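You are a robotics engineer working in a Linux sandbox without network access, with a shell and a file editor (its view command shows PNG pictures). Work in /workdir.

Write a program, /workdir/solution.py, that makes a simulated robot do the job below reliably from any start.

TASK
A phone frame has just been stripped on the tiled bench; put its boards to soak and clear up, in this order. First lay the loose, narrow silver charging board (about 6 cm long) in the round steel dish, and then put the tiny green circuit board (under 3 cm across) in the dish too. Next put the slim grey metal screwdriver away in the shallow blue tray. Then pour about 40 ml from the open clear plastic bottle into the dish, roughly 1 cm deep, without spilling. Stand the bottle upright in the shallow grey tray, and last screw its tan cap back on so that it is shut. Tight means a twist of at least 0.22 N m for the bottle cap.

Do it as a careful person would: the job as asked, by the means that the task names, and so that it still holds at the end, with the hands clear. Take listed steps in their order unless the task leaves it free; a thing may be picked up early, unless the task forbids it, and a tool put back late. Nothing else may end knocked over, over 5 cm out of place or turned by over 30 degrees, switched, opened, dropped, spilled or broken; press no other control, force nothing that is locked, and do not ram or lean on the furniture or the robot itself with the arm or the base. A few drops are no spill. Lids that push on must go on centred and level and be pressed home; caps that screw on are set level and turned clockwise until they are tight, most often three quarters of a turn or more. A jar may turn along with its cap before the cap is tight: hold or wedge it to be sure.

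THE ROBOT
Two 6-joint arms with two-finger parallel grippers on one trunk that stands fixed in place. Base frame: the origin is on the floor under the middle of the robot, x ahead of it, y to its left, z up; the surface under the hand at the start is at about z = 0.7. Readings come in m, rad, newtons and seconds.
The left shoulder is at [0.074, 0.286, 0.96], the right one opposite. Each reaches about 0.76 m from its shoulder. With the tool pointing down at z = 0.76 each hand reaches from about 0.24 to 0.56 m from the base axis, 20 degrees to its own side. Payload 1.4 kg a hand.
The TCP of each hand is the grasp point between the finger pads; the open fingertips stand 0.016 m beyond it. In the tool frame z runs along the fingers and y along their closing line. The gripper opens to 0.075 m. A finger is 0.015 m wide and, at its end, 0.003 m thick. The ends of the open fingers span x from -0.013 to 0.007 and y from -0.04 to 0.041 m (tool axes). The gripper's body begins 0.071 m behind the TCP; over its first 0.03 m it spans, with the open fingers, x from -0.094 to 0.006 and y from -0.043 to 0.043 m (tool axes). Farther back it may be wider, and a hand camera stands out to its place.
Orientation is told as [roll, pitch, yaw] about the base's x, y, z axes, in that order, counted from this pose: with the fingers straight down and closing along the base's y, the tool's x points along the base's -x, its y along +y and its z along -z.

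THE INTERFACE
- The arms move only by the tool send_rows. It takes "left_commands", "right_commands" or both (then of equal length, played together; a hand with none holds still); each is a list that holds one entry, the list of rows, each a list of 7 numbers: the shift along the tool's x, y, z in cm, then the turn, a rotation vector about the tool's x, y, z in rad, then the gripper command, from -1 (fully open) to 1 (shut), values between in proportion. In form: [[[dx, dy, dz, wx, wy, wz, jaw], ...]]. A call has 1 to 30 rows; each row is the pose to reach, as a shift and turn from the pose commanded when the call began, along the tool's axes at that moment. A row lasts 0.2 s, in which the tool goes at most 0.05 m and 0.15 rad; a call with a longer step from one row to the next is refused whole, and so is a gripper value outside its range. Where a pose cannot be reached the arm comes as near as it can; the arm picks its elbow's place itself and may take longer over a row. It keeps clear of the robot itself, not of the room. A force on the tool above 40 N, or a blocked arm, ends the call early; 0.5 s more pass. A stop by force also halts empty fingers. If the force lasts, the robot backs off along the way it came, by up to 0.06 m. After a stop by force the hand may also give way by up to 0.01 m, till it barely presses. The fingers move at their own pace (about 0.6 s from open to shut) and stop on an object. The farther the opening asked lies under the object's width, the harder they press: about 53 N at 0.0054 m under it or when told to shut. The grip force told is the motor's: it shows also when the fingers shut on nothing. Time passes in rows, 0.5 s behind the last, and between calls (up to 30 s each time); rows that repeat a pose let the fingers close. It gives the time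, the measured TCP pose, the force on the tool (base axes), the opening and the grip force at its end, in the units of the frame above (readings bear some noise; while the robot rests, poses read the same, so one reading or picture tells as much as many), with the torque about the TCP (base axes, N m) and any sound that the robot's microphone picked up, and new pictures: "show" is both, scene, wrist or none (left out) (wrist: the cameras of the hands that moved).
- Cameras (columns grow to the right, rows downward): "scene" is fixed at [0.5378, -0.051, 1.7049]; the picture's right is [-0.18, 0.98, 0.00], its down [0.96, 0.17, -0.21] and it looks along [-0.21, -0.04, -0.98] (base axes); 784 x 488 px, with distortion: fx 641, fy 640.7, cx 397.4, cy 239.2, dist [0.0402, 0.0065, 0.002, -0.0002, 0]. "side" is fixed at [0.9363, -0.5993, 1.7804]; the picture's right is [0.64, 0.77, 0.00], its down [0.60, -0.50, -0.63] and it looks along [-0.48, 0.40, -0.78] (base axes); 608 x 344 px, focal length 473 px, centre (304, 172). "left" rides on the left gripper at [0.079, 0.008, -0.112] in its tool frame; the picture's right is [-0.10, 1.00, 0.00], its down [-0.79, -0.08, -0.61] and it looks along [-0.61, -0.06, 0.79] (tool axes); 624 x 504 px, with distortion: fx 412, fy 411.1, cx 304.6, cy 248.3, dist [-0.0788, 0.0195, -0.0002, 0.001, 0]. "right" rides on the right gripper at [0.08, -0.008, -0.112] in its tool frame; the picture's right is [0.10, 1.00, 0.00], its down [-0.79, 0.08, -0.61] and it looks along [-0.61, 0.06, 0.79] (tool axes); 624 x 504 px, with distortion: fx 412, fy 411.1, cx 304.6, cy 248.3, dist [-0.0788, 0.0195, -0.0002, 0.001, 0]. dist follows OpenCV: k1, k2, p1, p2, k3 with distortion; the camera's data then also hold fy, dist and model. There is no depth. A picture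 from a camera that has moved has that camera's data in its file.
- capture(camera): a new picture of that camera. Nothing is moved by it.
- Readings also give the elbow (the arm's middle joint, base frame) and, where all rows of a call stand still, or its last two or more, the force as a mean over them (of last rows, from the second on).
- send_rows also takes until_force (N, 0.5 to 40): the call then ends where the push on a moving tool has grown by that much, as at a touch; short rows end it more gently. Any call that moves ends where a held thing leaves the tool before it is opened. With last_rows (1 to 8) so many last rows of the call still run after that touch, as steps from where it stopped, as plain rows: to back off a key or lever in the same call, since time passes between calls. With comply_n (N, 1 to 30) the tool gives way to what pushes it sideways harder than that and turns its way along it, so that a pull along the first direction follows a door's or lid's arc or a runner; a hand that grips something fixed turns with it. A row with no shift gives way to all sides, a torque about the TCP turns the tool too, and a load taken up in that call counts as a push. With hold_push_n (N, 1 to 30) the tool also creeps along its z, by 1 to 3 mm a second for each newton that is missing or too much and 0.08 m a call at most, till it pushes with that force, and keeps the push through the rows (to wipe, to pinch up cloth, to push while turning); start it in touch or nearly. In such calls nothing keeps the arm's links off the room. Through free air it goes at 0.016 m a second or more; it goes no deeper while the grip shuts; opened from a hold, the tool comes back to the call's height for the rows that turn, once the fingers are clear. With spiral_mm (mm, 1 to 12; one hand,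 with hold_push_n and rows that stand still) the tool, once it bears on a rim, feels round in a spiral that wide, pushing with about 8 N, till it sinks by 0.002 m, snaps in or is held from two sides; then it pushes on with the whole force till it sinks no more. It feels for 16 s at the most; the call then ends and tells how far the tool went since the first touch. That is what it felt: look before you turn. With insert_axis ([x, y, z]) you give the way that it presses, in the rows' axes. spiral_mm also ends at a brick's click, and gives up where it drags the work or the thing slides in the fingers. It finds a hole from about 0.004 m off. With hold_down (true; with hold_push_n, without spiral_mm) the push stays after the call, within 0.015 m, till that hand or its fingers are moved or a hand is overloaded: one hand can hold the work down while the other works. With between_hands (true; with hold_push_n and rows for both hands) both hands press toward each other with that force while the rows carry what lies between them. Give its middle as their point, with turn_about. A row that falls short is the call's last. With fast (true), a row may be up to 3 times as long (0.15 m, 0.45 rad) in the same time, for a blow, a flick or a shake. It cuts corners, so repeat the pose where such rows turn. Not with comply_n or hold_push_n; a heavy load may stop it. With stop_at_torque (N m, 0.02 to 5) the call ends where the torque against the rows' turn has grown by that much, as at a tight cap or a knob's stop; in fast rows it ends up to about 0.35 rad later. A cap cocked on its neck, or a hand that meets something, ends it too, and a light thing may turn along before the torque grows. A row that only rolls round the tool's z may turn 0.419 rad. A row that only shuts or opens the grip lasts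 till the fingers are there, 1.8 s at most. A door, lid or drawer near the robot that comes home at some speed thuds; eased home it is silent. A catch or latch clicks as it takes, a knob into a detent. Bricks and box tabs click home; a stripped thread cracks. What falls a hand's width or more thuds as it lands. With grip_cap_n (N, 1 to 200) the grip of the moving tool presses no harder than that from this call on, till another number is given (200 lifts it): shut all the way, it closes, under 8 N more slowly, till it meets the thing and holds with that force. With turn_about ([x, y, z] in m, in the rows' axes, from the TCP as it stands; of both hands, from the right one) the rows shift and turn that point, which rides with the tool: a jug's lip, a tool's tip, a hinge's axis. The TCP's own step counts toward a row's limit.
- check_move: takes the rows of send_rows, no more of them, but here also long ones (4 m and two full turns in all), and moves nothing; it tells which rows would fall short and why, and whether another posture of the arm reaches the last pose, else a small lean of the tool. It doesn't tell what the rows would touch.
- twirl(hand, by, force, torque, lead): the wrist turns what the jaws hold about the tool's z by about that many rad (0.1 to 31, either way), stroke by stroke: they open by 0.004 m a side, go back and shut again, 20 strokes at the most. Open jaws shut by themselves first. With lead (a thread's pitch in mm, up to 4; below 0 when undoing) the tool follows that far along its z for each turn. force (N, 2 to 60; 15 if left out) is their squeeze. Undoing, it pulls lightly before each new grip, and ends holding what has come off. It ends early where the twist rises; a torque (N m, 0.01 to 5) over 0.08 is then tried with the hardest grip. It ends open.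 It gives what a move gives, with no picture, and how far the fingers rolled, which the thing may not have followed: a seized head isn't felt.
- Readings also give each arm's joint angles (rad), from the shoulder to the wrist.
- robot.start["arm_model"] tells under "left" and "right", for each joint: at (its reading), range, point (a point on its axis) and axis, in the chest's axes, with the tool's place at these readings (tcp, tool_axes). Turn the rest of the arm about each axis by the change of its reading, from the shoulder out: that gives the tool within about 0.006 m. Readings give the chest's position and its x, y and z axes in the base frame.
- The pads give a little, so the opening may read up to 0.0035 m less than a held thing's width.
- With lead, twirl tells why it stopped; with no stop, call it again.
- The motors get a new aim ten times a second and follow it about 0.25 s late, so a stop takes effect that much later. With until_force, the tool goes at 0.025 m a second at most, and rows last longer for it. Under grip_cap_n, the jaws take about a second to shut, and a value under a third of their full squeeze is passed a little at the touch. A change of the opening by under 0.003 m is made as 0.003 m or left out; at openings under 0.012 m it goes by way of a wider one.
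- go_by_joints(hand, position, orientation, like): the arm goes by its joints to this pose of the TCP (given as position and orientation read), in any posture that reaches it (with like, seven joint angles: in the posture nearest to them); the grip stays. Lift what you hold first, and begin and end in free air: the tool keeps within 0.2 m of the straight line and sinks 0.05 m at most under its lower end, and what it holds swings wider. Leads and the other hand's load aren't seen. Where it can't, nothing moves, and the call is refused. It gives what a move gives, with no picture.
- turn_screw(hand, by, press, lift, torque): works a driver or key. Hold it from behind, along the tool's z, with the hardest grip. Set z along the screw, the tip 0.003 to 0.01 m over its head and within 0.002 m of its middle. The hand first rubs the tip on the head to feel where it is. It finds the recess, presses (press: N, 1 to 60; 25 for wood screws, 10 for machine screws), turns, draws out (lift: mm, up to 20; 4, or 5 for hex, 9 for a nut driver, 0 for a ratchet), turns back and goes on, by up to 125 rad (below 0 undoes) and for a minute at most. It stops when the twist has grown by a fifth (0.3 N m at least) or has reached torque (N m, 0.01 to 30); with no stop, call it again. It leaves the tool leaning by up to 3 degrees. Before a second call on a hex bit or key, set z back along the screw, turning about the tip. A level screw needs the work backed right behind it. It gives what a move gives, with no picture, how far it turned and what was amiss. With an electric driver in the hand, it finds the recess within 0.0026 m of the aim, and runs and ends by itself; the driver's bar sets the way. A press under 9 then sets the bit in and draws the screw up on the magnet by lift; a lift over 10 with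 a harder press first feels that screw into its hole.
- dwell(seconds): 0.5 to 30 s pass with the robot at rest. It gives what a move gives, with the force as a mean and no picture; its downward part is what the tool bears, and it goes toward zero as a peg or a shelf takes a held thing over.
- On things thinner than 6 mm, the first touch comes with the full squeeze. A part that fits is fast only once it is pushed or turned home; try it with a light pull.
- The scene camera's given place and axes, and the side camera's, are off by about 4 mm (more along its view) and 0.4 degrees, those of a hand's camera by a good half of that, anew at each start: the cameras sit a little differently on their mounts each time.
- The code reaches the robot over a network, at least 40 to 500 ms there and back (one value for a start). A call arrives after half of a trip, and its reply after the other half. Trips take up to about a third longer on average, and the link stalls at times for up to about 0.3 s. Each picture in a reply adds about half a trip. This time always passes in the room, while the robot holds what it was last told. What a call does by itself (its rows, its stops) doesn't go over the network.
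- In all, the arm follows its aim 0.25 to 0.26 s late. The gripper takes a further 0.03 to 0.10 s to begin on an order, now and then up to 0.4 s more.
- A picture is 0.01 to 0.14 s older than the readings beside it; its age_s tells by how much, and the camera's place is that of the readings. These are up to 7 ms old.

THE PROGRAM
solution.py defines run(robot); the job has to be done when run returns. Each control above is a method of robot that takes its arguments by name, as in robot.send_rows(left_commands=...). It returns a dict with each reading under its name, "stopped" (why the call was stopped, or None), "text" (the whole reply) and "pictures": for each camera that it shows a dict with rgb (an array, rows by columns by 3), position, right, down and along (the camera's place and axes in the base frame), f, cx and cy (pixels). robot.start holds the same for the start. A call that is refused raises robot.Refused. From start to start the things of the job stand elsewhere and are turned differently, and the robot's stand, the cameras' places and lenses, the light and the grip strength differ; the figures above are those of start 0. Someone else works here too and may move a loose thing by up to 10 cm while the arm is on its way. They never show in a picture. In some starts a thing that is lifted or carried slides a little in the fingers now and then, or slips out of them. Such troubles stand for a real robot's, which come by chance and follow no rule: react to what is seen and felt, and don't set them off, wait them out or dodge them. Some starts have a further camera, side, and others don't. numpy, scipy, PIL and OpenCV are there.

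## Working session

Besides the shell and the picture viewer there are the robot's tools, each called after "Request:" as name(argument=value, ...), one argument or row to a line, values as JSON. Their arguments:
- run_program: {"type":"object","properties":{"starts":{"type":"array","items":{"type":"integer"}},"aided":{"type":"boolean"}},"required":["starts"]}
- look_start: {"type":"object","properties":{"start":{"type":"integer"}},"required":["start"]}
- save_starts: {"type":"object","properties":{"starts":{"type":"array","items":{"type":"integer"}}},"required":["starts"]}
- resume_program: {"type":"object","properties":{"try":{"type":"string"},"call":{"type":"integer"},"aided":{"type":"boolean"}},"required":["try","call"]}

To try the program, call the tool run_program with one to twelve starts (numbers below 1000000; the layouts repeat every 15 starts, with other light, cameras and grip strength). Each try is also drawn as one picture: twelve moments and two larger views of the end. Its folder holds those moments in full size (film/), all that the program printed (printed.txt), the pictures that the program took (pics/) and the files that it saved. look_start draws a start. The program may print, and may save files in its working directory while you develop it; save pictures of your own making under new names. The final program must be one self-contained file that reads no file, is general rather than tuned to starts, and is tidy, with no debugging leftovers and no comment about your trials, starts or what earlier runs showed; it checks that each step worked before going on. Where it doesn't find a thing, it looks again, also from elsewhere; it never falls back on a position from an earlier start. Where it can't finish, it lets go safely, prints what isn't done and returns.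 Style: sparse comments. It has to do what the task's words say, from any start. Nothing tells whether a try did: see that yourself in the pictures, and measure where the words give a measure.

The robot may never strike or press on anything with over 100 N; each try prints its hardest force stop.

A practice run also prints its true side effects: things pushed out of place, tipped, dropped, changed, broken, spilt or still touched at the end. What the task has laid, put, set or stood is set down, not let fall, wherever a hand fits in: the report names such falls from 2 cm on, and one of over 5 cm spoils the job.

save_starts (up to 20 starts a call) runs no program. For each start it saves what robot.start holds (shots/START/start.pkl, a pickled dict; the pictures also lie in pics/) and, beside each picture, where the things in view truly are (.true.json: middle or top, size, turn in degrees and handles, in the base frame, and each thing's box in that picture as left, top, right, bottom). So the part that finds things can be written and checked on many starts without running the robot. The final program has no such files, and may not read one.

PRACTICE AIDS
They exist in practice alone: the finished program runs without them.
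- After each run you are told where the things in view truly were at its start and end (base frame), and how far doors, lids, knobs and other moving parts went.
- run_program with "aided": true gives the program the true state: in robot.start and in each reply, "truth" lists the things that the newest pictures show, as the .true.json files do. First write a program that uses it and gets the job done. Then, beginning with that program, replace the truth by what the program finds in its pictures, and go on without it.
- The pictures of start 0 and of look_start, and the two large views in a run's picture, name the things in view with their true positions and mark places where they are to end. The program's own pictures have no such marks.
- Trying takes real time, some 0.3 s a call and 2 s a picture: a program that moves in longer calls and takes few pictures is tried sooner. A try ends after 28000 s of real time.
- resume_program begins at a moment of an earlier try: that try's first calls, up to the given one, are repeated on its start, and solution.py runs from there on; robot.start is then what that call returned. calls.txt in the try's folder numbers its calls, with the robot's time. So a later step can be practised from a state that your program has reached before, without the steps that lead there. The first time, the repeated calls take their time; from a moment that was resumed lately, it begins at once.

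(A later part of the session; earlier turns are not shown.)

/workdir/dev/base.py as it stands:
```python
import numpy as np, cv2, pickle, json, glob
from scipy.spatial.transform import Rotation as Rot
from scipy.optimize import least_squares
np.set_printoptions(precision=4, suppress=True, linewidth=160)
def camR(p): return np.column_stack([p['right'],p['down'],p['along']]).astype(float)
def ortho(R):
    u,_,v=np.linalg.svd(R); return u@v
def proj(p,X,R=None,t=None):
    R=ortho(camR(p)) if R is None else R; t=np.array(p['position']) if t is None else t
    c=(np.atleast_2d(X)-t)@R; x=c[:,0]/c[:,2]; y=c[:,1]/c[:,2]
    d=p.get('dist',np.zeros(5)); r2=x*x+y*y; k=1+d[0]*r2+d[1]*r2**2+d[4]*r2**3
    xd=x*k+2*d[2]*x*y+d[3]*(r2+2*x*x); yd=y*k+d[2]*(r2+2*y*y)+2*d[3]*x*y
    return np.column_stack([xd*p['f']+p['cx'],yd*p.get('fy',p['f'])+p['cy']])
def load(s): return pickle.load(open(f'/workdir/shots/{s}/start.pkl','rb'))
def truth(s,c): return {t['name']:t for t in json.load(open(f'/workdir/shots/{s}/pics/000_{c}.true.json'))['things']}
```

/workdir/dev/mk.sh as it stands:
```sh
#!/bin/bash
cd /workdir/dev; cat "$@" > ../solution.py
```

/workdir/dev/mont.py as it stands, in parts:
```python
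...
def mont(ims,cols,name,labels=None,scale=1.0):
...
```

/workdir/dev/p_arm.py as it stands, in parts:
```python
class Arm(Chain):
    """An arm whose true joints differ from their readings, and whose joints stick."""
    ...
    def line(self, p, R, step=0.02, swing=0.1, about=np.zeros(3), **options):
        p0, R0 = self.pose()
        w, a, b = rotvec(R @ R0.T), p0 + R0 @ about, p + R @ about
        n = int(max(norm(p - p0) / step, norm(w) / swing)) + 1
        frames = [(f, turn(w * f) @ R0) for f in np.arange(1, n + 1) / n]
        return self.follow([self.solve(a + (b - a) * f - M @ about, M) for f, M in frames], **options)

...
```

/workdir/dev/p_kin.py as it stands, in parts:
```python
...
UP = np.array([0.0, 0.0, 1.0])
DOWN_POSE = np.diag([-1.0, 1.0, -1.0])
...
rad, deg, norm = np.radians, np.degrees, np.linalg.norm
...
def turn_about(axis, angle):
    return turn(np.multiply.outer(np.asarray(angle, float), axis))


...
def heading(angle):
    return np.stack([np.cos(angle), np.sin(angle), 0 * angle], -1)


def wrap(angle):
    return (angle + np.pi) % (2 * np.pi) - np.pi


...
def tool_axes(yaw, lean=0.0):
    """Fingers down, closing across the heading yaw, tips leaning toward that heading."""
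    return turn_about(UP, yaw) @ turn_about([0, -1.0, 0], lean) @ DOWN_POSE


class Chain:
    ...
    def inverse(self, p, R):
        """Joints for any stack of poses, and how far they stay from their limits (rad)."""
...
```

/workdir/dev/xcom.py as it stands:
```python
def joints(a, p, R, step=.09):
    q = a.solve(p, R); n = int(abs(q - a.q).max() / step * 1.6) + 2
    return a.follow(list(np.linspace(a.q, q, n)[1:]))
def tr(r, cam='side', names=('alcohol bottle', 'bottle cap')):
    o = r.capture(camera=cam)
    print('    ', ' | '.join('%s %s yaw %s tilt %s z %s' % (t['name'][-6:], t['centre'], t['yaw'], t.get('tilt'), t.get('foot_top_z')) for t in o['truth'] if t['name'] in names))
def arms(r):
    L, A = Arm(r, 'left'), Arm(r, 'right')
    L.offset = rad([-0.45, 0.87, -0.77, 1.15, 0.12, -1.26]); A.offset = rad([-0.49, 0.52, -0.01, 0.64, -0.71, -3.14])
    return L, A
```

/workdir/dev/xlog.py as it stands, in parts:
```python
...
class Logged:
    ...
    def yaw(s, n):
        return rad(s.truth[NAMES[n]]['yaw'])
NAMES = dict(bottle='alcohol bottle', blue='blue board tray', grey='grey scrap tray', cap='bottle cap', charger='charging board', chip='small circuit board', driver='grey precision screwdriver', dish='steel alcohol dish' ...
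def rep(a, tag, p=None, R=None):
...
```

View /workdir/v/m.png

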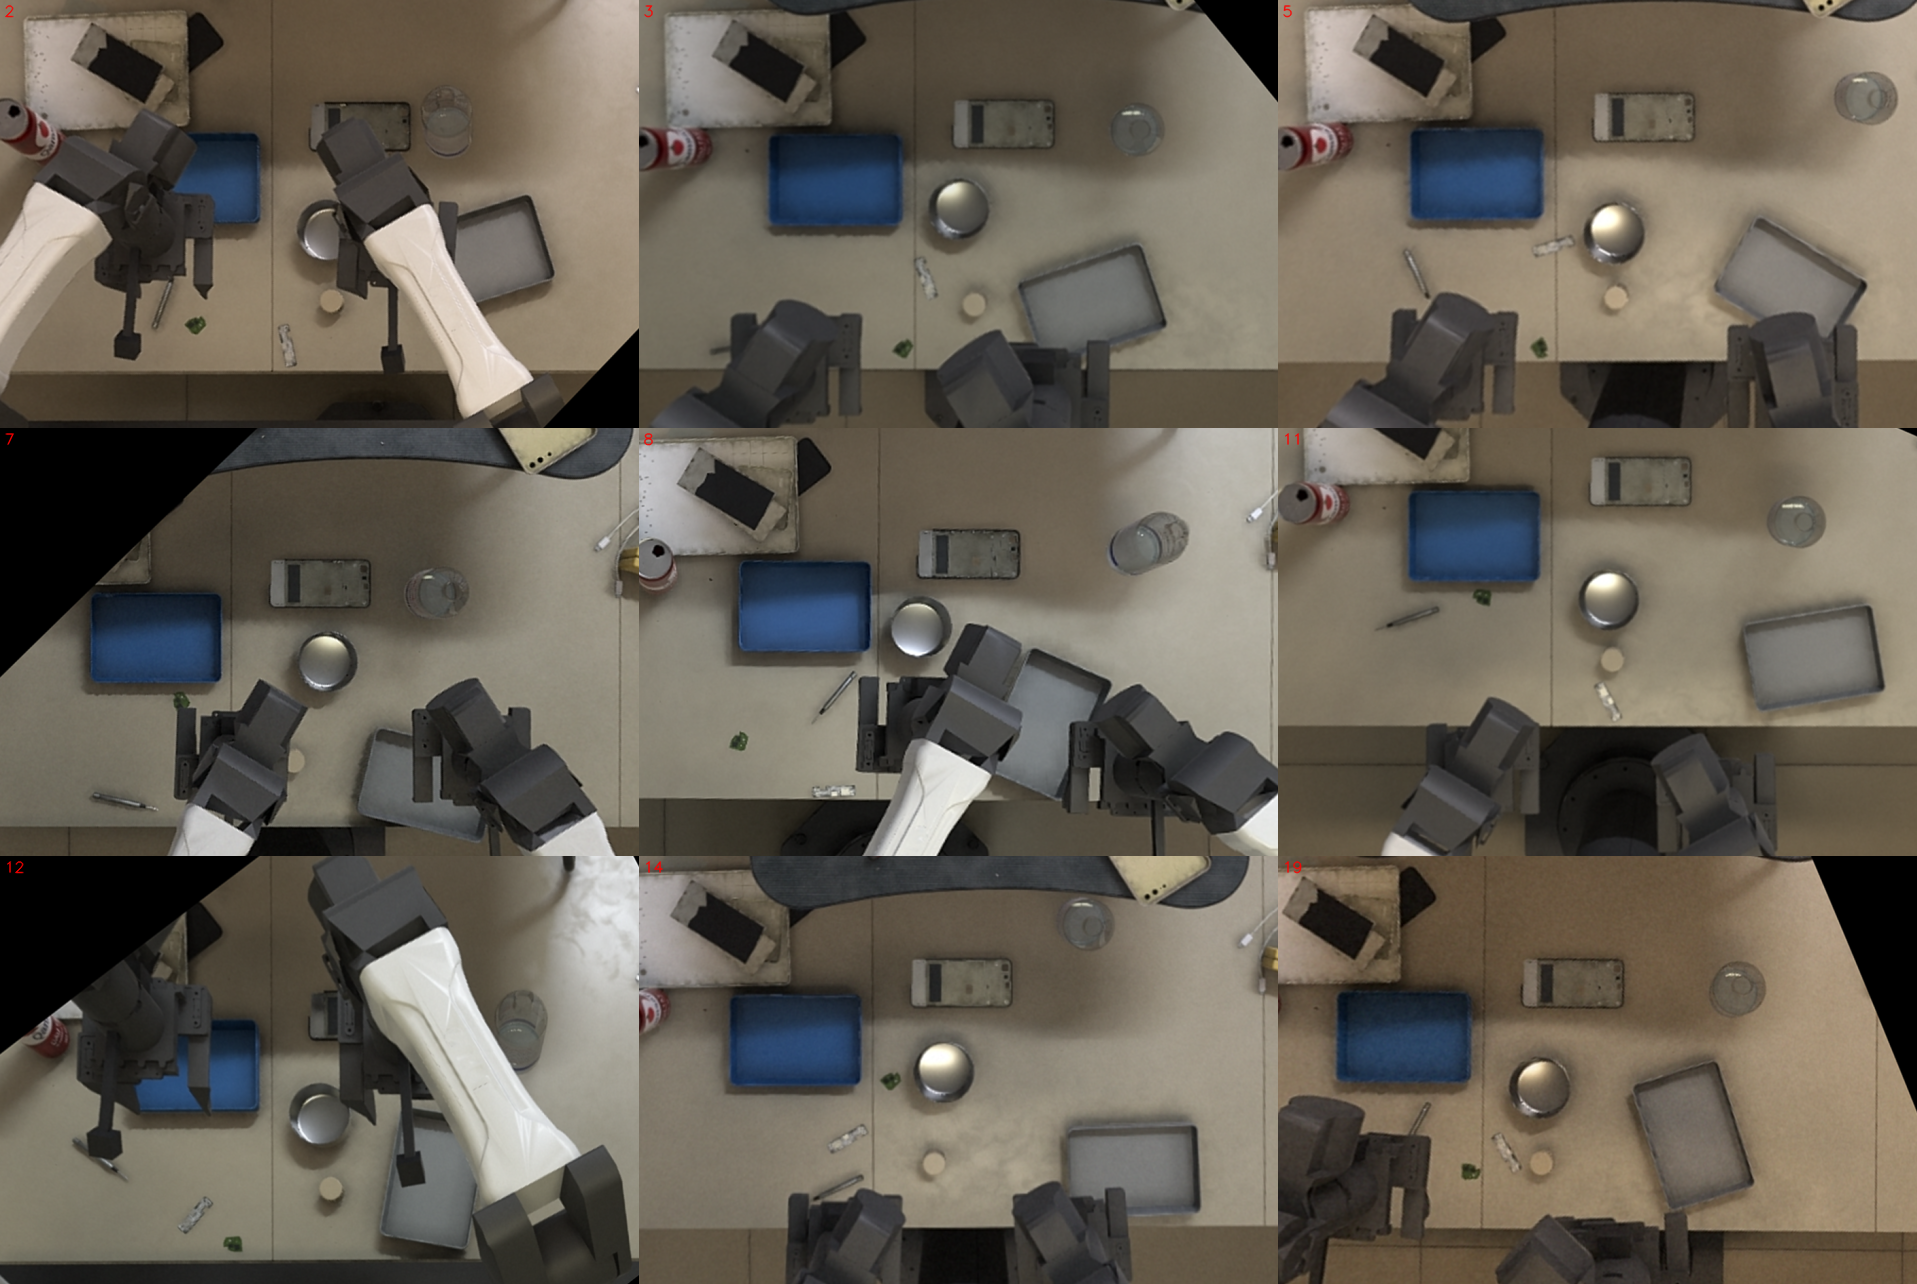

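```bash
cd /workdir/dev; df -h /workdir | tail -1; python3 - <<'EOF'
import cv2,numpy as np
im=cv2.imread('../runs/007_start0/pics/026_left.png').astype(np.float32)
im=np.clip(255*(im/255)**.55,0,255).astype(np.uint8)[150:]
im=cv2.resize(im,None,fx=2.5,fy=2.5,interpolation=cv2.INTER_CUBIC)
for u in range(0,624,50): cv2.line(im,(int(u*2.5),0),(int(u*2.5),8),(0,0,255)); cv2.putText(im,str(u),(int(u*2.5),20),0,.4,(0,0,255))
for v in range(150,504,50): cv2.line(im,(0,int((v-150)*2.5)),(8,int((v-150)*2.5)),(0,0,255)); cv2.putText(im,str(v),(10,int((v-150)*2.5)+4),0,.4,(0,0,255))
cv2.imwrite('../v/m.png',im)
EOF
```

```text
/dev/vda        252G  2.0G   80G   3% /
```

View /workdir/v/m.png

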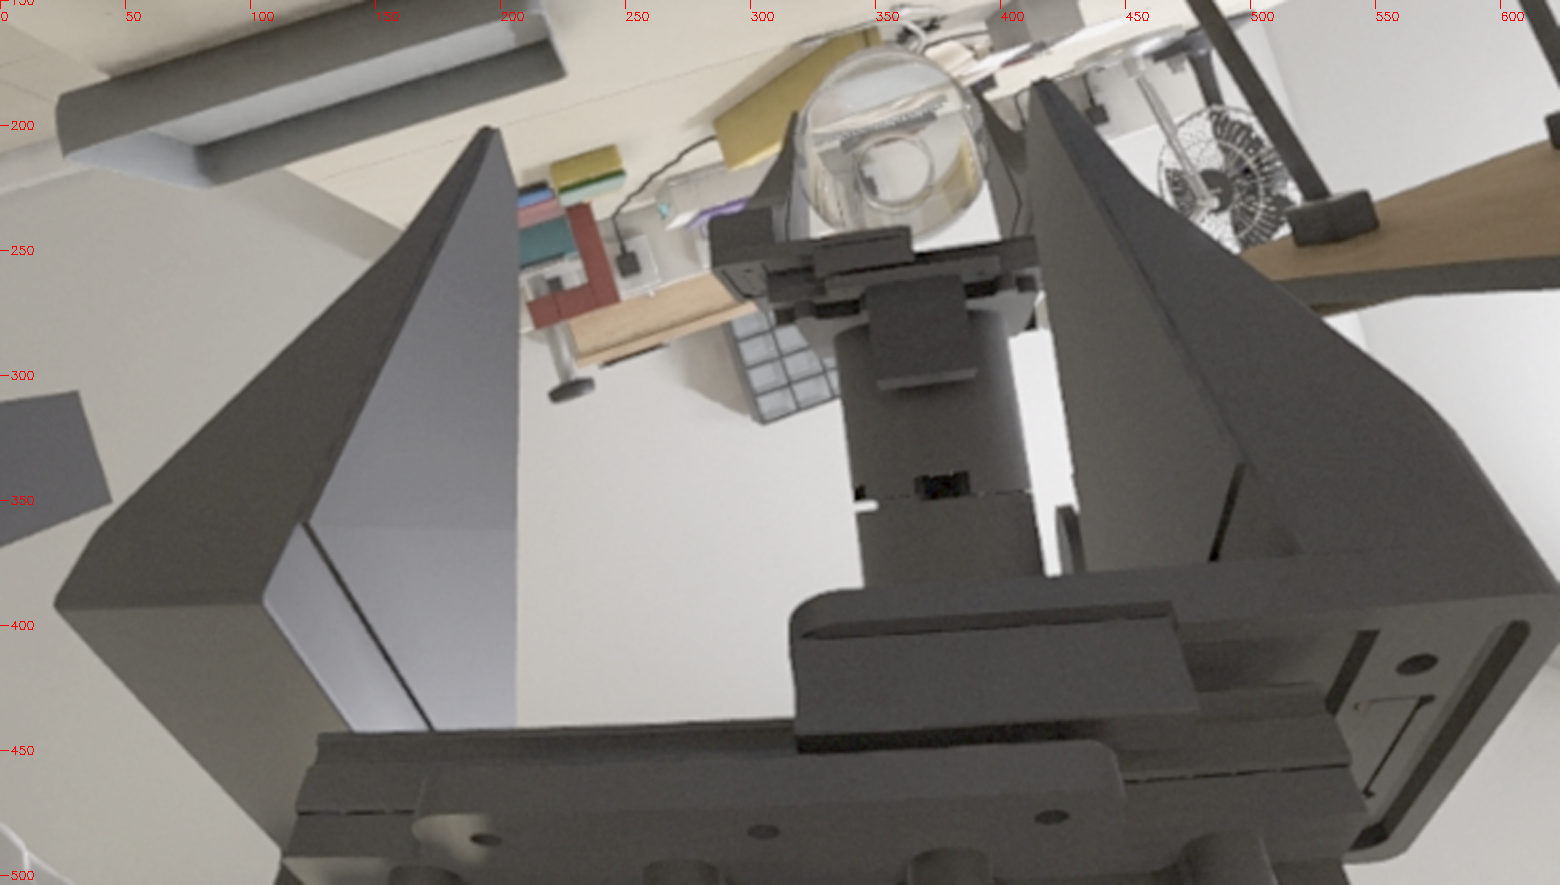

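```bash
cd /workdir/dev; cat > e16.py <<'EOF'
from base import *
from p_kin import DOWN_POSE
def intool(st,h):
    p=st['pictures'][h]; R=Rot.from_euler('xyz',st[h+'_orientation']).as_matrix()@DOWN_POSE
    return p,R.T@ortho(camR(p)),R.T@(np.array(p['position'])-st[h+'_position'])
def ray(p,u):
    K=np.array([[p['f'],0,p['cx']],[0,p['fy'],p['cy']],[0,0,1]]); n=cv2.undistortPoints(np.array(u,float)[:,None],K,np.array(p['dist']))[:,0]; return np.c_[n,np.ones(len(n))]
if __name__=='__main__':
    p,R,t=intool(load(0),'left'); print(R,t)
    for y,u in ((-.0375,[(197,202),(121,359),(105,389),(199,203),(207,226),(207,360),(206,440)]),(.0375,[(413,183),(497,335),(522,371),(411,186),(410,215),(433,380)])):
        d=ray(p,u)@R.T; print((t+d*((y-t[1])/d[:,1])[:,None])*1000)
    from mont import mont
    ims=[]
    for h in ('left','right'):
      for s in (1,2,3,4,5,6,7,8):
        im=load(s)['pictures'][h]['rgb'][...,::-1]; a=(195,201) if h=='left' else (205,185); b=(415,182) if h=='left' else (415,201)
        ims.append(np.vstack([im[v-30:v+50,u-40:u+40] for u,v in (a,b)]))
    mont(ims,8,'m',scale=2.5)
EOF
python3 e16.py
```

```text
[[-0.0965 -0.7878 -0.6084]
 [ 0.9953 -0.0764 -0.0589]
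 [-0.0001 -0.6112  0.7915]] [ 0.0793  0.0076 -0.1124]
[[  7.9878 -37.5     11.9676]
 [ 13.3124 -37.5    -59.7506]
 [ 14.4493 -37.5    -67.7716]
 [  6.5307 -37.5     13.665 ]
 [ -4.5013 -37.5     15.0436]
 [-34.2061 -37.5    -24.0895]
 [-48.3508 -37.5    -45.9092]]
[[  9.2486  37.5     10.2501]
 [ 17.435   37.5    -62.8225]
 [ 20.2224  37.5    -72.8463]
 [  6.6625  37.5     12.8114]
 [ -4.4737  37.5     11.4593]
 [-36.6527  37.5    -35.617 ]]
```

View /workdir/v/m.png

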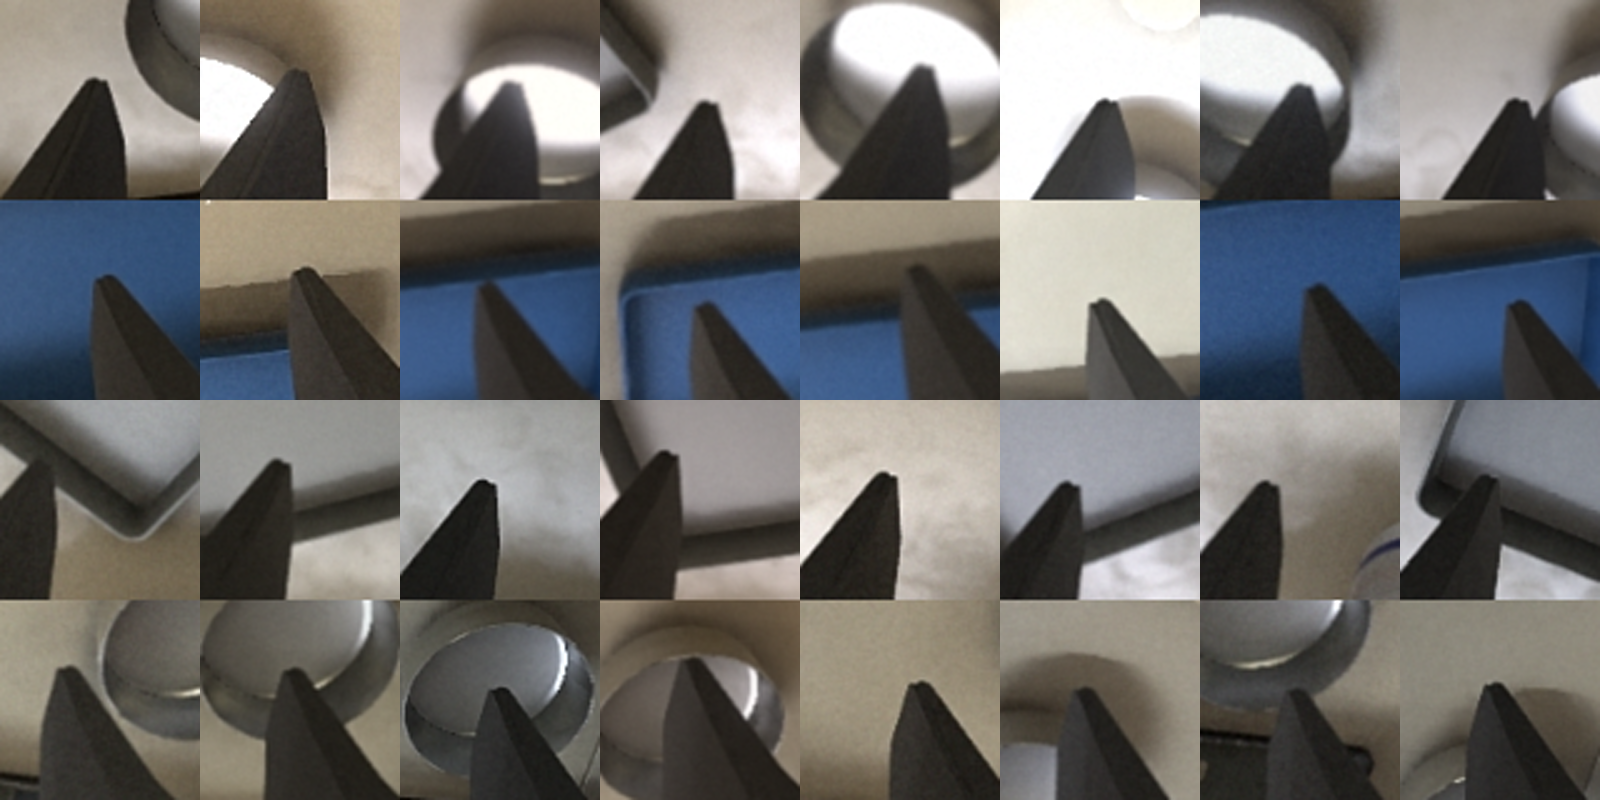

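```bash
cd /workdir/dev; cat > x8.py <<'EOF'
EYE = np.array([0.079, 0, -0.112]); GAZE = np.array([-np.sin(rad(22)), 0, np.cos(rad(22))])
def viewpose(a, target, roll, side, dist, tilt0):
    az = np.arctan2(*(target - a.base)[1::-1])
    for tilt in rad(np.arange(tilt0, 70, 4.)):
      for d in (dist, dist + .03, dist + .06):
        R = turn_about(heading(az), rad(side)) @ turn_about(heading(az - np.pi / 2), tilt) @ tool_axes(az + rad(roll))
        p = target - R @ (EYE + GAZE * d)
        if p[2] > .89 and p[0] > .22 and p[0] < .55 and a.inverse(p, R)[1] > .06: return p, R
def shot(r, a, tag):
    o = r.capture(camera=a.hand); o['tag'] = tag; o['state'] = {k: v for k, v in a.state.items() if k not in ('pictures', 'text', 'truth')}; o['play'] = a.play; o['q'] = a.q
def park(a):
    joints(a, a.base + heading(-a.sign * rad(60)) * .2 + UP, tool_axes(-a.sign * rad(60)))
def main(r):
    L, A = Arm(r, 'left'), Arm(r, 'right')
    for a in (L, A):
        joints(a, a.base + [.24, 0, 1], tool_axes(0)); park(a)
    r.capture(camera='scene')
    if 'side' in r.start['pictures']: r.capture(camera='side')
    for a, own, other in ((L, 'blue', 'grey'), (A, 'grey', 'blue')):
        T, O, D = r.c(own), r.c(other), r.c('dish')
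        joints(a, a.base + [.24, 0, 1], tool_axes(0))
        for k, v in enumerate([(T, 0, 0, .32, -20), (T, 65, 15, .3, -10), (T, -65, -15, .3, -10), ((T + D) / 2, 0, 0, .36, 15), (D, 50 * a.sign, 20 * a.sign, .3, 0), (O, 0, 0, .36, 35), (O, -45 * a.sign, 0, .36, 25)]):
            pr = viewpose(a, *v)
            if pr is None: print('no view', a.hand, k); continue
            joints(a, *pr); shot(r, a, 'cal%d' % k)
        for n in (('charger', 'chip', 'driver', 'dish') if a is L else ('cap',)):
            c = r.c(n); az = np.arctan2(*(c - a.base)[1::-1]); y = r.yaw(n) + (np.pi / 2 if n == 'charger' else 0) if n in ('charger', 'driver') else az + .5
            y = az + wrap(2 * (y - az)) / 2; p = c * [1, 1, 0] + UP * .775
            for lean in rad(np.arange(0, 40, 4.)):
                R = turn_about(heading(az - np.pi / 2), lean) @ tool_axes(y)
                if min(a.inverse(p, R)[1], a.inverse(p + UP * .1, R)[1]) > .05: break
            else: print('no pose', n); continue
            if (p + R @ EYE)[0] < .2: R = tool_axes(rad(-60) * np.sign(az + 1e-3) * -1); p = p + [.02, 0, 0]
            joints(a, p + UP * .1, R); a.line(p, R); shot(r, a, n); a.line(p + UP * .1, R)
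        if a is A:
            b = r.c('bottle') * [1, 1, 0] + UP * .77; az = np.arctan2(*(b - a.base)[1::-1]); G = tool_axes(az, rad(62))
            joints(a, b - G[:, 2] * .15 + UP * .08, G); shot(r, a, 'bottle2')
            a.line(b - G[:, 2] * .09, G); shot(r, a, 'bottle1')
            a.line(b - G[:, 2] * .15 + UP * .08, G); r.capture(camera='scene')
        else:
            joints(a, a.base + [.24, 0, 1], tool_axes(0)); park(a)
EOF
./mk.sh p_kin.py p_arm.py xlog.py xcom.py x8.py
```

```text
(no output)
```

Request:
run_program(
  starts=[16,22,26],
  aided=true,
)

```text
start 16: the program ran to its end; ended at 186 s after 66 calls; force stops 0; side effects: none; picture: runs/014_start16/film.png
truly, at the start (base frame, m): charging board middle [0.343, 0.184, 0.702], turned 65.0 degrees; dish top [0.42, 0.032, 0.704], turned -11.0 degrees; small circuit board middle [0.289, 0.127, 0.701], turned 68.0 degrees; steel alcohol dish middle [0.42, 0.032, 0.716], turned -11.0 degrees; grey precision screwdriver middle [0.245, 0.183, 0.704], turned -8.0 degrees; board tray top [0.47, 0.19, 0.702], turned -90.0 degrees; alcohol bottle middle [0.565, -0.203, 0.778], turned 98.0 degrees; scrap tray top [0.374, -0.211, 0.702], turned 143.0 degrees; grey scrap tray middle [0.374, -0.211, 0.712], turned 143.0 degrees; bottle cap middle [0.29, -0.01, 0.711], turned -90.0 degrees; blue board tray middle [0.47, 0.19, 0.712], turned -90.0 degrees; stripped phone frame middle [0.55, -0.05, 0.703], turned -90.0 degrees; foil tape strip middle [0.534, -0.012, 0.702], turned -90.0 degrees; foil tape tail middle [0.554, -0.012, 0.702], turned to -0.2 degrees (shut 0.0, open 100.0); foil tape tail middle [0.57, -0.012, 0.702], turned to 0.2 degrees (shut 0.0, open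 100.0); empty red can middle [0.516, 0.404, 0.768], turned -132.0 degrees
truly, at the end (base frame, m): charging board middle [0.343, 0.184, 0.702], turned 65.0 degrees; dish top [0.42, 0.032, 0.704], turned -11.0 degrees; small circuit board middle [0.289, 0.127, 0.701], turned 68.0 degrees; steel alcohol dish middle [0.42, 0.032, 0.716], turned -11.0 degrees; grey precision screwdriver middle [0.245, 0.183, 0.704], turned -8.0 degrees; board tray top [0.47, 0.19, 0.702], turned -90.0 degrees; alcohol bottle middle [0.565, -0.203, 0.778], turned 98.0 degrees; scrap tray top [0.374, -0.211, 0.702], turned 143.0 degrees; grey scrap tray middle [0.374, -0.211, 0.712], turned 143.0 degrees; stripped phone frame middle [0.55, -0.05, 0.703], turned -90.0 degrees; foil tape strip middle [0.534, -0.012, 0.702], turned -90.0 degrees; foil tape tail middle [0.554, -0.012, 0.702], turned to -0.2 degrees (shut 0.0, open 100.0); gold phone back cover middle [0.759, -0.268, 0.961], turned -147.0 degrees; foil tape tail middle [0.57, -0.012, 0.702], turned to 0.2 degrees (shut 0.0, open 100.0); bottle cap middle [0.29, -0.01, 0.711], turned -90.0 degrees; dark phone frame middle [0.771, -0.292, 0.955], turned -152.0 degrees
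truly, parts that move: foil tape tail turns from 0 (shut) to 100 (open) degrees: -0.2 at the start, -0.2 to -0.2 on the way, -0.2 at the end; foil tape tail turns from 0 (shut) to 100 (open) degrees: 0.2 at the start, 0.2 to 0.2 on the way, 0.2 at the end; near board catch slides from 0 (shut) to 1 (open) mm: -0 at the start, -0 to -0 on the way, -0 at the end; far board catch slides from 0 (shut) to 1 (open) mm: -0 at the start, -0 to -0 on the way, -0 at the end

start 22: the program ran to its end; ended at 152 s after 60 calls; force stops 0; side effects: none; picture: runs/014_start22/film.png
truly, at the start (base frame, m): charging board middle [0.254, 0.147, 0.702], turned 23.0 degrees; dish top [0.436, -0.008, 0.704], turned 161.0 degrees; small circuit board middle [0.376, 0.206, 0.701], turned -143.0 degrees; steel alcohol dish middle [0.436, -0.008, 0.716], turned 161.0 degrees; grey precision screwdriver middle [0.227, 0.285, 0.704], turned -103.0 degrees; board tray top [0.47, 0.24, 0.702], turned -90.0 degrees; alcohol bottle middle [0.534, -0.159, 0.778], turned -119.0 degrees; scrap tray top [0.256, -0.158, 0.702], turned 76.0 degrees; grey scrap tray middle [0.256, -0.158, 0.712], turned 76.0 degrees; bottle cap middle [0.29, 0.04, 0.711], turned -90.0 degrees; stripped phone frame middle [0.55, 0.0, 0.703], turned -90.0 degrees; foil tape strip middle [0.534, 0.038, 0.702], turned -90.0 degrees; blue board tray middle [0.47, 0.24, 0.712], turned -90.0 degrees; foil tape tail middle [0.554, 0.038, 0.702], turned to -0.2 degrees (shut 0.0, open 100.0); foil tape tail middle [0.57, 0.038, 0.702], turned to 0.2 degrees (shut 0.0, open 100.0)
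truly, at the end (base frame, m): charging board middle [0.254, 0.147, 0.702], turned 23.0 degrees; dish top [0.436, -0.008, 0.704], turned 161.0 degrees; small circuit board middle [0.376, 0.206, 0.701], turned -143.0 degrees; steel alcohol dish middle [0.436, -0.008, 0.716], turned 161.0 degrees; grey precision screwdriver middle [0.227, 0.285, 0.704], turned -103.0 degrees; board tray top [0.47, 0.24, 0.702], turned -90.0 degrees; alcohol bottle middle [0.534, -0.159, 0.778], turned -119.0 degrees; scrap tray top [0.256, -0.158, 0.702], turned 76.0 degrees; grey scrap tray middle [0.256, -0.158, 0.712], turned 76.0 degrees; stripped phone frame middle [0.55, 0.0, 0.703], turned -90.0 degrees; bottle cap middle [0.29, 0.04, 0.711], turned -90.0 degrees; foil tape strip middle [0.534, 0.038, 0.702], turned -90.0 degrees; foil tape tail middle [0.554, 0.038, 0.702], turned to -0.2 degrees (shut 0.0, open 100.0); near board catch middle [0.518, 0.062, 0.703], slid to -0.0 (shut 0.0, open 0.001); gold phone back cover middle [0.759, -0.218, 0.961], turned -147.0 degrees; foil tape tail middle [0.57, 0.038, 0.702], turned to 0.2 degrees (shut 0.0, open 100.0)
truly, parts that move: foil tape tail turns from 0 (shut) to 100 (open) degrees: -0.2 at the start, -0.2 to -0.2 on the way, -0.2 at the end; foil tape tail turns from 0 (shut) to 100 (open) degrees: 0.2 at the start, 0.2 to 0.2 on the way, 0.2 at the end; near board catch slides from 0 (shut) to 1 (open) mm: -0 at the start, -0 to -0 on the way, -0 at the end; far board catch slides from 0 (shut) to 1 (open) mm: -0 at the start, -0 to -0 on the way, -0 at the end; foil tape tail turns from 0 (shut) to 100 (open) degrees: -0.2 at the start, -0.2 to -0.2 on the way, -0.2 at the end
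no view left 5
no view left 6
  [call 28 send_rows] None ["left hand out of reach, approached as far as the arm can: row 5 (row 5: the arm would meet the robot's body; short by 0.014 m and 0.0 rad)"]
no view right 2

start 26: the program crashed; ended at 15 s after 6 calls; force stops 0; side effects: none; picture: runs/014_start26/film.png
truly, at the start (base frame, m): charging board middle [0.376, -0.003, 0.702], turned 118.0 degrees; dish top [0.529, -0.006, 0.704], turned -31.0 degrees; small circuit board middle [0.529, 0.183, 0.701], turned -92.0 degrees; steel alcohol dish middle [0.529, -0.006, 0.716], turned -31.0 degrees; grey precision screwdriver middle [0.497, 0.293, 0.704], turned 108.0 degrees; board tray top [0.62, 0.19, 0.702], turned -90.0 degrees; alcohol bottle middle [0.641, -0.271, 0.778], turned 92.0 degrees; scrap tray top [0.444, -0.303, 0.702], turned -81.0 degrees; grey scrap tray middle [0.444, -0.303, 0.712], turned -81.0 degrees; bottle cap middle [0.44, -0.01, 0.711], turned -90.0 degrees
truly, at the end (base frame, m): charging board middle [0.376, -0.003, 0.702], turned 118.0 degrees; dish top [0.529, -0.006, 0.704], turned -31.0 degrees; small circuit board middle [0.529, 0.183, 0.701], turned -92.0 degrees; steel alcohol dish middle [0.529, -0.006, 0.716], turned -31.0 degrees; grey precision screwdriver middle [0.497, 0.293, 0.704], turned 108.0 degrees; board tray top [0.62, 0.19, 0.702], turned -90.0 degrees; alcohol bottle middle [0.641, -0.271, 0.778], turned 92.0 degrees; scrap tray top [0.444, -0.303, 0.702], turned -81.0 degrees; grey scrap tray middle [0.444, -0.303, 0.712], turned -81.0 degrees
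Traceback (most recent call last):
  File "solution.py", line 237, in run
    main(r)
    ~~~~^^^
  File "solution.py", line 269, in main
    T, O, D = r.c(own), r.c(other), r.c('dish')
              ~~~^^^^^
  File "solution.py", line 227, in c
    return np.array(s.truth[NAMES[n]]['centre'])
                    ~~~~~~~^^^^^^^^^^
KeyError: 'blue board tray'
```

```bash
cd /workdir/dev; sed -i "s/blue='blue board tray', grey='grey scrap tray'/blue='board tray top', grey='scrap tray top'/" xlog.py; ./mk.sh p_kin.py p_arm.py xlog.py xcom.py x8.py
```

```text
(no output)
```

Request:
run_program(
  starts=[26,17,23,27,29,35,39],
  aided=true,
)

```text
start 26: the program crashed; ended at 15 s after 6 calls; force stops 0; side effects: none; picture: runs/015_start26/film.png
truly, at the start (base frame, m): charging board middle [0.376, -0.003, 0.702], turned 118.0 degrees; dish top [0.529, -0.006, 0.704], turned -31.0 degrees; small circuit board middle [0.529, 0.183, 0.701], turned -92.0 degrees; steel alcohol dish middle [0.529, -0.006, 0.716], turned -31.0 degrees; grey precision screwdriver middle [0.497, 0.293, 0.704], turned 108.0 degrees; board tray top [0.62, 0.19, 0.702], turned -90.0 degrees; alcohol bottle middle [0.641, -0.271, 0.778], turned 92.0 degrees; scrap tray top [0.444, -0.303, 0.702], turned -81.0 degrees; grey scrap tray middle [0.444, -0.303, 0.712], turned -81.0 degrees; bottle cap middle [0.44, -0.01, 0.711], turned -90.0 degrees
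truly, at the end (base frame, m): charging board middle [0.376, -0.003, 0.702], turned 118.0 degrees; dish top [0.529, -0.006, 0.704], turned -31.0 degrees; small circuit board middle [0.529, 0.183, 0.701], turned -92.0 degrees; steel alcohol dish middle [0.529, -0.006, 0.716], turned -31.0 degrees; grey precision screwdriver middle [0.497, 0.293, 0.704], turned 108.0 degrees; board tray top [0.62, 0.19, 0.702], turned -90.0 degrees; alcohol bottle middle [0.641, -0.271, 0.778], turned 92.0 degrees; scrap tray top [0.444, -0.303, 0.702], turned -81.0 degrees; grey scrap tray middle [0.444, -0.303, 0.712], turned -81.0 degrees
Traceback (most recent call last):
  File "solution.py", line 237, in run
    main(r)
    ~~~~^^^
  File "solution.py", line 269, in main
    T, O, D = r.c(own), r.c(other), r.c('dish')
              ~~~^^^^^
  File "solution.py", line 227, in c
    return np.array(s.truth[NAMES[n]]['centre'])
                    ~~~~~~~^^^^^^^^^^
KeyError: 'board tray top'

start 17: the program crashed; ended at 15 s after 6 calls; force stops 0; side effects: none; picture: runs/015_start17/film.png
truly, at the start (base frame, m): charging board middle [0.277, 0.058, 0.702], turned -78.0 degrees; dish top [0.441, -0.006, 0.704], turned 129.0 degrees; small circuit board middle [0.31, 0.193, 0.701], turned 140.0 degrees; steel alcohol dish middle [0.441, -0.006, 0.716], turned 129.0 degrees; grey precision screwdriver middle [0.35, 0.237, 0.704], turned -20.0 degrees; board tray top [0.52, 0.19, 0.702], turned -90.0 degrees; alcohol bottle middle [0.586, -0.181, 0.778], turned 163.0 degrees; scrap tray top [0.407, -0.229, 0.702], turned -73.0 degrees; grey scrap tray middle [0.407, -0.229, 0.712], turned -73.0 degrees; bottle cap middle [0.34, -0.01, 0.711],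 turned -90.0 degrees; blue board tray middle [0.52, 0.19, 0.712], turned -90.0 degrees; stripped phone frame middle [0.6, -0.05, 0.703], turned -90.0 degrees; foil tape strip middle [0.584, -0.012, 0.702], turned -90.0 degrees; foil tape tail middle [0.604, -0.012, 0.702], turned to -0.2 degrees (shut 0.0, open 100.0); foil tape tail middle [0.62, -0.012, 0.702], turned to 0.2 degrees (shut 0.0, open 100.0); empty red can middle [0.566, 0.404, 0.768], turned -132.0 degrees
truly, at the end (base frame, m): charging board middle [0.277, 0.058, 0.702], turned -78.0 degrees; dish top [0.441, -0.006, 0.704], turned 129.0 degrees; small circuit board middle [0.31, 0.193, 0.701], turned 140.0 degrees; steel alcohol dish middle [0.441, -0.006, 0.716], turned 129.0 degrees; grey precision screwdriver middle [0.35, 0.237, 0.704], turned -20.0 degrees; board tray top [0.52, 0.19, 0.702], turned -90.0 degrees; alcohol bottle middle [0.586, -0.181, 0.778], turned 163.0 degrees; scrap tray top [0.407, -0.229, 0.702], turned -73.0 degrees
truly, parts that move: foil tape tail turns from 0 (shut) to 100 (open) degrees: -0.2 at the start, -0.2 to -0.2 on the way, -0.2 at the end; foil tape tail turns from 0 (shut) to 100 (open) degrees: 0.2 at the start, 0.2 to 0.2 on the way, 0.2 at the end
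Traceback (most recent call last):
  File "solution.py", line 237, in run
    main(r)
    ~~~~^^^
  File "solution.py", line 269, in main
    T, O, D = r.c(own), r.c(other), r.c('dish')
              ~~~^^^^^
  File "solution.py", line 227, in c
    return np.array(s.truth[NAMES[n]]['centre'])
                    ~~~~~~~^^^^^^^^^^
KeyError: 'board tray top'

start 23: the program crashed; ended at 18 s after 6 calls; force stops 0; side effects: none; picture: runs/015_start23/film.png
truly, at the start (base frame, m): charging board middle [0.252, 0.194, 0.702], turned 3.0 degrees; dish top [0.49, 0.074, 0.704], turned 12.0 degrees; small circuit board middle [0.325, 0.334, 0.701], turned 169.0 degrees; steel alcohol dish middle [0.49, 0.074, 0.716], turned 12.0 degrees; grey precision screwdriver middle [0.388, 0.196, 0.704], turned 140.0 degrees; board tray top [0.52, 0.24, 0.702], turned -90.0 degrees; alcohol bottle middle [0.604, -0.235, 0.778], turned 60.0 degrees; scrap tray top [0.352, -0.109, 0.702], turned -23.0 degrees; grey scrap tray middle [0.352, -0.109, 0.712], turned -23.0 degrees; bottle cap middle [0.34, 0.04, 0.711], turned -90.0 degrees; blue board tray middle [0.52, 0.24, 0.712], turned -90.0 degrees; foil tape strip middle [0.584, 0.038, 0.702], turned -90.0 degrees; foil tape tail middle [0.604, 0.038, 0.702], turned to -0.2 degrees (shut 0.0, open 100.0); stripped phone frame middle [0.6, 0.0, 0.703], turned -90.0 degrees; foil tape tail middle [0.62, 0.038, 0.702], turned to 0.2 degrees (shut 0.0, open 100.0)
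truly, at the end (base frame, m): charging board middle [0.252, 0.194, 0.702], turned 3.0 degrees; dish top [0.49, 0.074, 0.704], turned 12.0 degrees; small circuit board middle [0.325, 0.334, 0.701], turned 169.0 degrees; steel alcohol dish middle [0.49, 0.074, 0.716], turned 12.0 degrees; grey precision screwdriver middle [0.388, 0.196, 0.704], turned 140.0 degrees; board tray top [0.52, 0.24, 0.702], turned -90.0 degrees; alcohol bottle middle [0.604, -0.235, 0.778], turned 60.0 degrees; scrap tray top [0.352, -0.109, 0.702], turned -23.0 degrees
truly, parts that move: foil tape tail turns from 0 (shut) to 100 (open) degrees: -0.2 at the start, -0.2 to -0.2 on the way, -0.2 at the end; foil tape tail turns from 0 (shut) to 100 (open) degrees: 0.2 at the start, 0.2 to 0.2 on the way, 0.2 at the end; foil tape tail turns from 0 (shut) to 100 (open) degrees: -0.2 at the start, -0.2 to -0.2 on the way, -0.2 at the end
Traceback (most recent call last):
  File "solution.py", line 237, in run
    main(r)
    ~~~~^^^
  File "solution.py", line 269, in main
    T, O, D = r.c(own), r.c(other), r.c('dish')
              ~~~^^^^^
  File "solution.py", line 227, in c
    return np.array(s.truth[NAMES[n]]['centre'])
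                    ~~~~~~~^^^^^^^^^^
KeyError: 'board tray top'

start 27: the program crashed; ended at 16 s after 6 calls; force stops 0; side effects: none; picture: runs/015_start27/film.png
truly, at the start (base frame, m): charging board middle [0.257, 0.194, 0.702], turned -132.0 degrees; dish top [0.395, 0.003, 0.704], turned 136.0 degrees; small circuit board middle [0.213, 0.139, 0.701], turned -82.0 degrees; steel alcohol dish middle [0.395, 0.003, 0.716], turned 136.0 degrees; grey precision screwdriver middle [0.339, 0.331, 0.704], turned -127.0 degrees; board tray top [0.47, 0.19, 0.702], turned -90.0 degrees; alcohol bottle middle [0.495, -0.281, 0.778], turned -156.0 degrees; scrap tray top [0.305, -0.16, 0.702], turned -10.0 degrees; grey scrap tray middle [0.305, -0.16, 0.712], turned -10.0 degrees; bottle cap middle [0.29, -0.01, 0.711], turned -90.0 degrees; blue board tray middle [0.47, 0.19, 0.712], turned -90.0 degrees; foil tape strip middle [0.534, -0.012, 0.702], turned -90.0 degrees; stripped phone frame middle [0.55, -0.05, 0.703], turned -90.0 degrees; foil tape tail middle [0.554, -0.012, 0.702], turned to -0.2 degrees (shut 0.0, open 100.0); foil tape tail middle [0.57, -0.012, 0.702], turned to 0.2 degrees (shut 0.0, open 100.0); empty red can middle [0.516, 0.404, 0.768], turned -132.0 degrees
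truly, at the end (base frame, m): charging board middle [0.257, 0.194, 0.702], turned -132.0 degrees; dish top [0.395, 0.003, 0.704], turned 136.0 degrees; small circuit board middle [0.213, 0.139, 0.701], turned -82.0 degrees; steel alcohol dish middle [0.395, 0.003, 0.716], turned 136.0 degrees; grey precision screwdriver middle [0.339, 0.331, 0.704], turned -127.0 degrees; board tray top [0.47, 0.19, 0.702], turned -90.0 degrees; alcohol bottle middle [0.495, -0.281, 0.778], turned -156.0 degrees; scrap tray top [0.305, -0.16, 0.702], turned -10.0 degrees; empty red can middle [0.516, 0.404, 0.768], turned -132.0 degrees
truly, parts that move: foil tape tail turns from 0 (shut) to 100 (open) degrees: -0.2 at the start, -0.2 to -0.2 on the way, -0.2 at the end; foil tape tail turns from 0 (shut) to 100 (open) degrees: 0.2 at the start, 0.2 to 0.2 on the way, 0.2 at the end
Traceback (most recent call last):
  File "solution.py", line 237, in run
    main(r)
    ~~~~^^^
  File "solution.py", line 269, in main
    T, O, D = r.c(own), r.c(other), r.c('dish')
              ~~~^^^^^
  File "solution.py", line 227, in c
    return np.array(s.truth[NAMES[n]]['centre'])
                    ~~~~~~~^^^^^^^^^^
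KeyError: 'board tray top'

start 29: the program crashed; ended at 15 s after 6 calls; force stops 0; side effects: none; picture: runs/015_start29/film.png
truly, at the start (base frame, m): charging board middle [0.371, 0.168, 0.702], turned -150.0 degrees; dish top [0.475, 0.025, 0.704], turned 95.0 degrees; small circuit board middle [0.458, 0.103, 0.701], turned 138.0 degrees; steel alcohol dish middle [0.475, 0.025, 0.716], turned 95.0 degrees; grey precision screwdriver middle [0.296, 0.19, 0.704], turned 115.0 degrees; board tray top [0.52, 0.24, 0.702], turned -90.0 degrees; alcohol bottle middle [0.69, -0.175, 0.778], turned 75.0 degrees; scrap tray top [0.329, -0.25, 0.702], turned 92.0 degrees; bottle cap middle [0.34, 0.04, 0.711], turned -90.0 degrees; grey scrap tray middle [0.329, -0.25, 0.712], turned 92.0 degrees; blue board tray middle [0.52, 0.24, 0.712], turned -90.0 degrees; foil tape strip middle [0.584, 0.038, 0.702], turned -90.0 degrees; foil tape tail middle [0.604, 0.038, 0.702], turned to -0.2 degrees (shut 0.0, open 100.0); stripped phone frame middle [0.6, 0.0, 0.703], turned -90.0 degrees; foil tape tail middle [0.62, 0.038, 0.702], turned to 0.2 degrees (shut 0.0, open 100.0); empty red can middle [0.566, 0.454, 0.768], turned -132.0 degrees
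truly, at the end (base frame, m): charging board middle [0.371, 0.168, 0.702], turned -150.0 degrees; dish top [0.475, 0.025, 0.704], turned 95.0 degrees; small circuit board middle [0.458, 0.103, 0.701], turned 138.0 degrees; steel alcohol dish middle [0.475, 0.025, 0.716], turned 95.0 degrees; grey precision screwdriver middle [0.296, 0.19, 0.704], turned 115.0 degrees; board tray top [0.52, 0.24, 0.702], turned -90.0 degrees; alcohol bottle middle [0.69, -0.175, 0.778], turned 75.0 degrees; scrap tray top [0.329, -0.25, 0.702], turned 92.0 degrees; grey scrap tray middle [0.329, -0.25, 0.712], turned 92.0 degrees
truly, parts that move: foil tape tail turns from 0 (shut) to 100 (open) degrees: -0.2 at the start, -0.2 to -0.2 on the way, -0.2 at the end; foil tape tail turns from 0 (shut) to 100 (open) degrees: 0.2 at the start, 0.2 to 0.2 on the way, 0.2 at the end
Traceback (most recent call last):
  File "solution.py", line 237, in run
    main(r)
    ~~~~^^^
  File "solution.py", line 269, in main
    T, O, D = r.c(own), r.c(other), r.c('dish')
              ~~~^^^^^
  File "solution.py", line 227, in c
    return np.array(s.truth[NAMES[n]]['centre'])
                    ~~~~~~~^^^^^^^^^^
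KeyError: 'board tray top'

start 35: the program crashed; ended at 17 s after 6 calls; force stops 0; side effects: none; picture: runs/015_start35/film.png
truly, at the start (base frame, m): charging board middle [0.41, 0.084, 0.702], turned -163.0 degrees; dish top [0.435, -0.01, 0.704], turned 87.0 degrees; small circuit board middle [0.259, 0.103, 0.701], turned 40.0 degrees; steel alcohol dish middle [0.435, -0.01, 0.716], turned 87.0 degrees; grey precision screwdriver middle [0.362, 0.28, 0.704], turned -155.0 degrees; board tray top [0.52, 0.19, 0.702], turned -90.0 degrees; alcohol bottle middle [0.628, -0.363, 0.778], turned 97.0 degrees; scrap tray top [0.355, -0.263, 0.702], turned 58.0 degrees; grey scrap tray middle [0.355, -0.263, 0.712], turned 58.0 degrees; bottle cap middle [0.34, -0.01, 0.711], turned -90.0 degrees; blue board tray middle [0.52, 0.19, 0.712], turned -90.0 degrees; stripped phone frame middle [0.6, -0.05, 0.703], turned -90.0 degrees; foil tape strip middle [0.584, -0.012, 0.702], turned -90.0 degrees; foil tape tail middle [0.604, -0.012, 0.702], turned to -0.2 degrees (shut 0.0, open 100.0); foil tape tail middle [0.62, -0.012, 0.702], turned to 0.2 degrees (shut 0.0, open 100.0); empty red can middle [0.566, 0.404, 0.768], turned -132.0 degrees
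truly, at the end (base frame, m): charging board middle [0.41, 0.084, 0.702], turned -163.0 degrees; dish top [0.435, -0.01, 0.704], turned 87.0 degrees; small circuit board middle [0.259, 0.103, 0.701], turned 40.0 degrees; steel alcohol dish middle [0.435, -0.01, 0.716], turned 87.0 degrees; grey precision screwdriver middle [0.362, 0.28, 0.704], turned -155.0 degrees; board tray top [0.52, 0.19, 0.702], turned -90.0 degrees; alcohol bottle middle [0.628, -0.363, 0.778], turned 97.0 degrees; scrap tray top [0.355, -0.263, 0.702], turned 58.0 degrees; grey scrap tray middle [0.355, -0.263, 0.712], turned 58.0 degrees
truly, parts that move: foil tape tail turns from 0 (shut) to 100 (open) degrees: -0.2 at the start, -0.2 to -0.2 on the way, -0.2 at the end; foil tape tail turns from 0 (shut) to 100 (open) degrees: 0.2 at the start, 0.2 to 0.2 on the way, 0.2 at the end
Traceback (most recent call last):
  File "solution.py", line 237, in run
    main(r)
    ~~~~^^^
  File "solution.py", line 269, in main
    T, O, D = r.c(own), r.c(other), r.c('dish')
              ~~~^^^^^
  File "solution.py", line 227, in c
    return np.array(s.truth[NAMES[n]]['centre'])
                    ~~~~~~~^^^^^^^^^^
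KeyError: 'board tray top'

start 39: the program crashed; ended at 16 s after 6 calls; force stops 0; side effects: none; picture: runs/015_start39/film.png
truly, at the start (base frame, m): charging board middle [0.343, 0.098, 0.702], turned -170.0 degrees; dish top [0.452, -0.013, 0.704], turned -92.0 degrees; small circuit board middle [0.331, 0.276, 0.701], turned -65.0 degrees; steel alcohol dish middle [0.452, -0.013, 0.716], turned -92.0 degrees; grey precision screwdriver middle [0.409, 0.135, 0.704], turned 124.0 degrees; board tray top [0.52, 0.19, 0.702], turned -90.0 degrees; alcohol bottle middle [0.537, -0.345, 0.778], turned -128.0 degrees; scrap tray top [0.379, -0.233, 0.702], turned -109.0 degrees; bottle cap middle [0.34, -0.01, 0.711], turned -90.0 degrees; grey scrap tray middle [0.379, -0.233, 0.712], turned -109.0 degrees; blue board tray middle [0.52, 0.19, 0.712], turned -90.0 degrees; foil tape strip middle [0.584, -0.012, 0.702], turned -90.0 degrees; foil tape tail middle [0.604, -0.012, 0.702], turned to -0.2 degrees (shut 0.0, open 100.0); stripped phone frame middle [0.6, -0.05, 0.703], turned -90.0 degrees; foil tape tail middle [0.62, -0.012, 0.702], turned to 0.2 degrees (shut 0.0, open 100.0); empty red can middle [0.566, 0.404, 0.768], turned -132.0 degrees
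truly, at the end (base frame, m): charging board middle [0.343, 0.098, 0.702], turned -170.0 degrees; dish top [0.452, -0.013, 0.704], turned -92.0 degrees; small circuit board middle [0.331, 0.276, 0.701], turned -65.0 degrees; steel alcohol dish middle [0.452, -0.013, 0.716], turned -92.0 degrees; grey precision screwdriver middle [0.409, 0.135, 0.704], turned 124.0 degrees; board tray top [0.52, 0.19, 0.702], turned -90.0 degrees; alcohol bottle middle [0.537, -0.345, 0.778], turned -128.0 degrees; scrap tray top [0.379, -0.233, 0.702], turned -109.0 degrees; grey scrap tray middle [0.379, -0.233, 0.712], turned -109.0 degrees
truly, parts that move: foil tape tail turns from 0 (shut) to 100 (open) degrees: -0.2 at the start, -0.2 to -0.2 on the way, -0.2 at the end; foil tape tail turns from 0 (shut) to 100 (open) degrees: 0.2 at the start, 0.2 to 0.2 on the way, 0.2 at the end
Traceback (most recent call last):
  File "solution.py", line 237, in run
    main(r)
    ~~~~^^^
  File "solution.py", line 269, in main
    T, O, D = r.c(own), r.c(other), r.c('dish')
              ~~~^^^^^
  File "solution.py", line 227, in c
    return np.array(s.truth[NAMES[n]]['centre'])
                    ~~~~~~~^^^^^^^^^^
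KeyError: 'board tray top'
```

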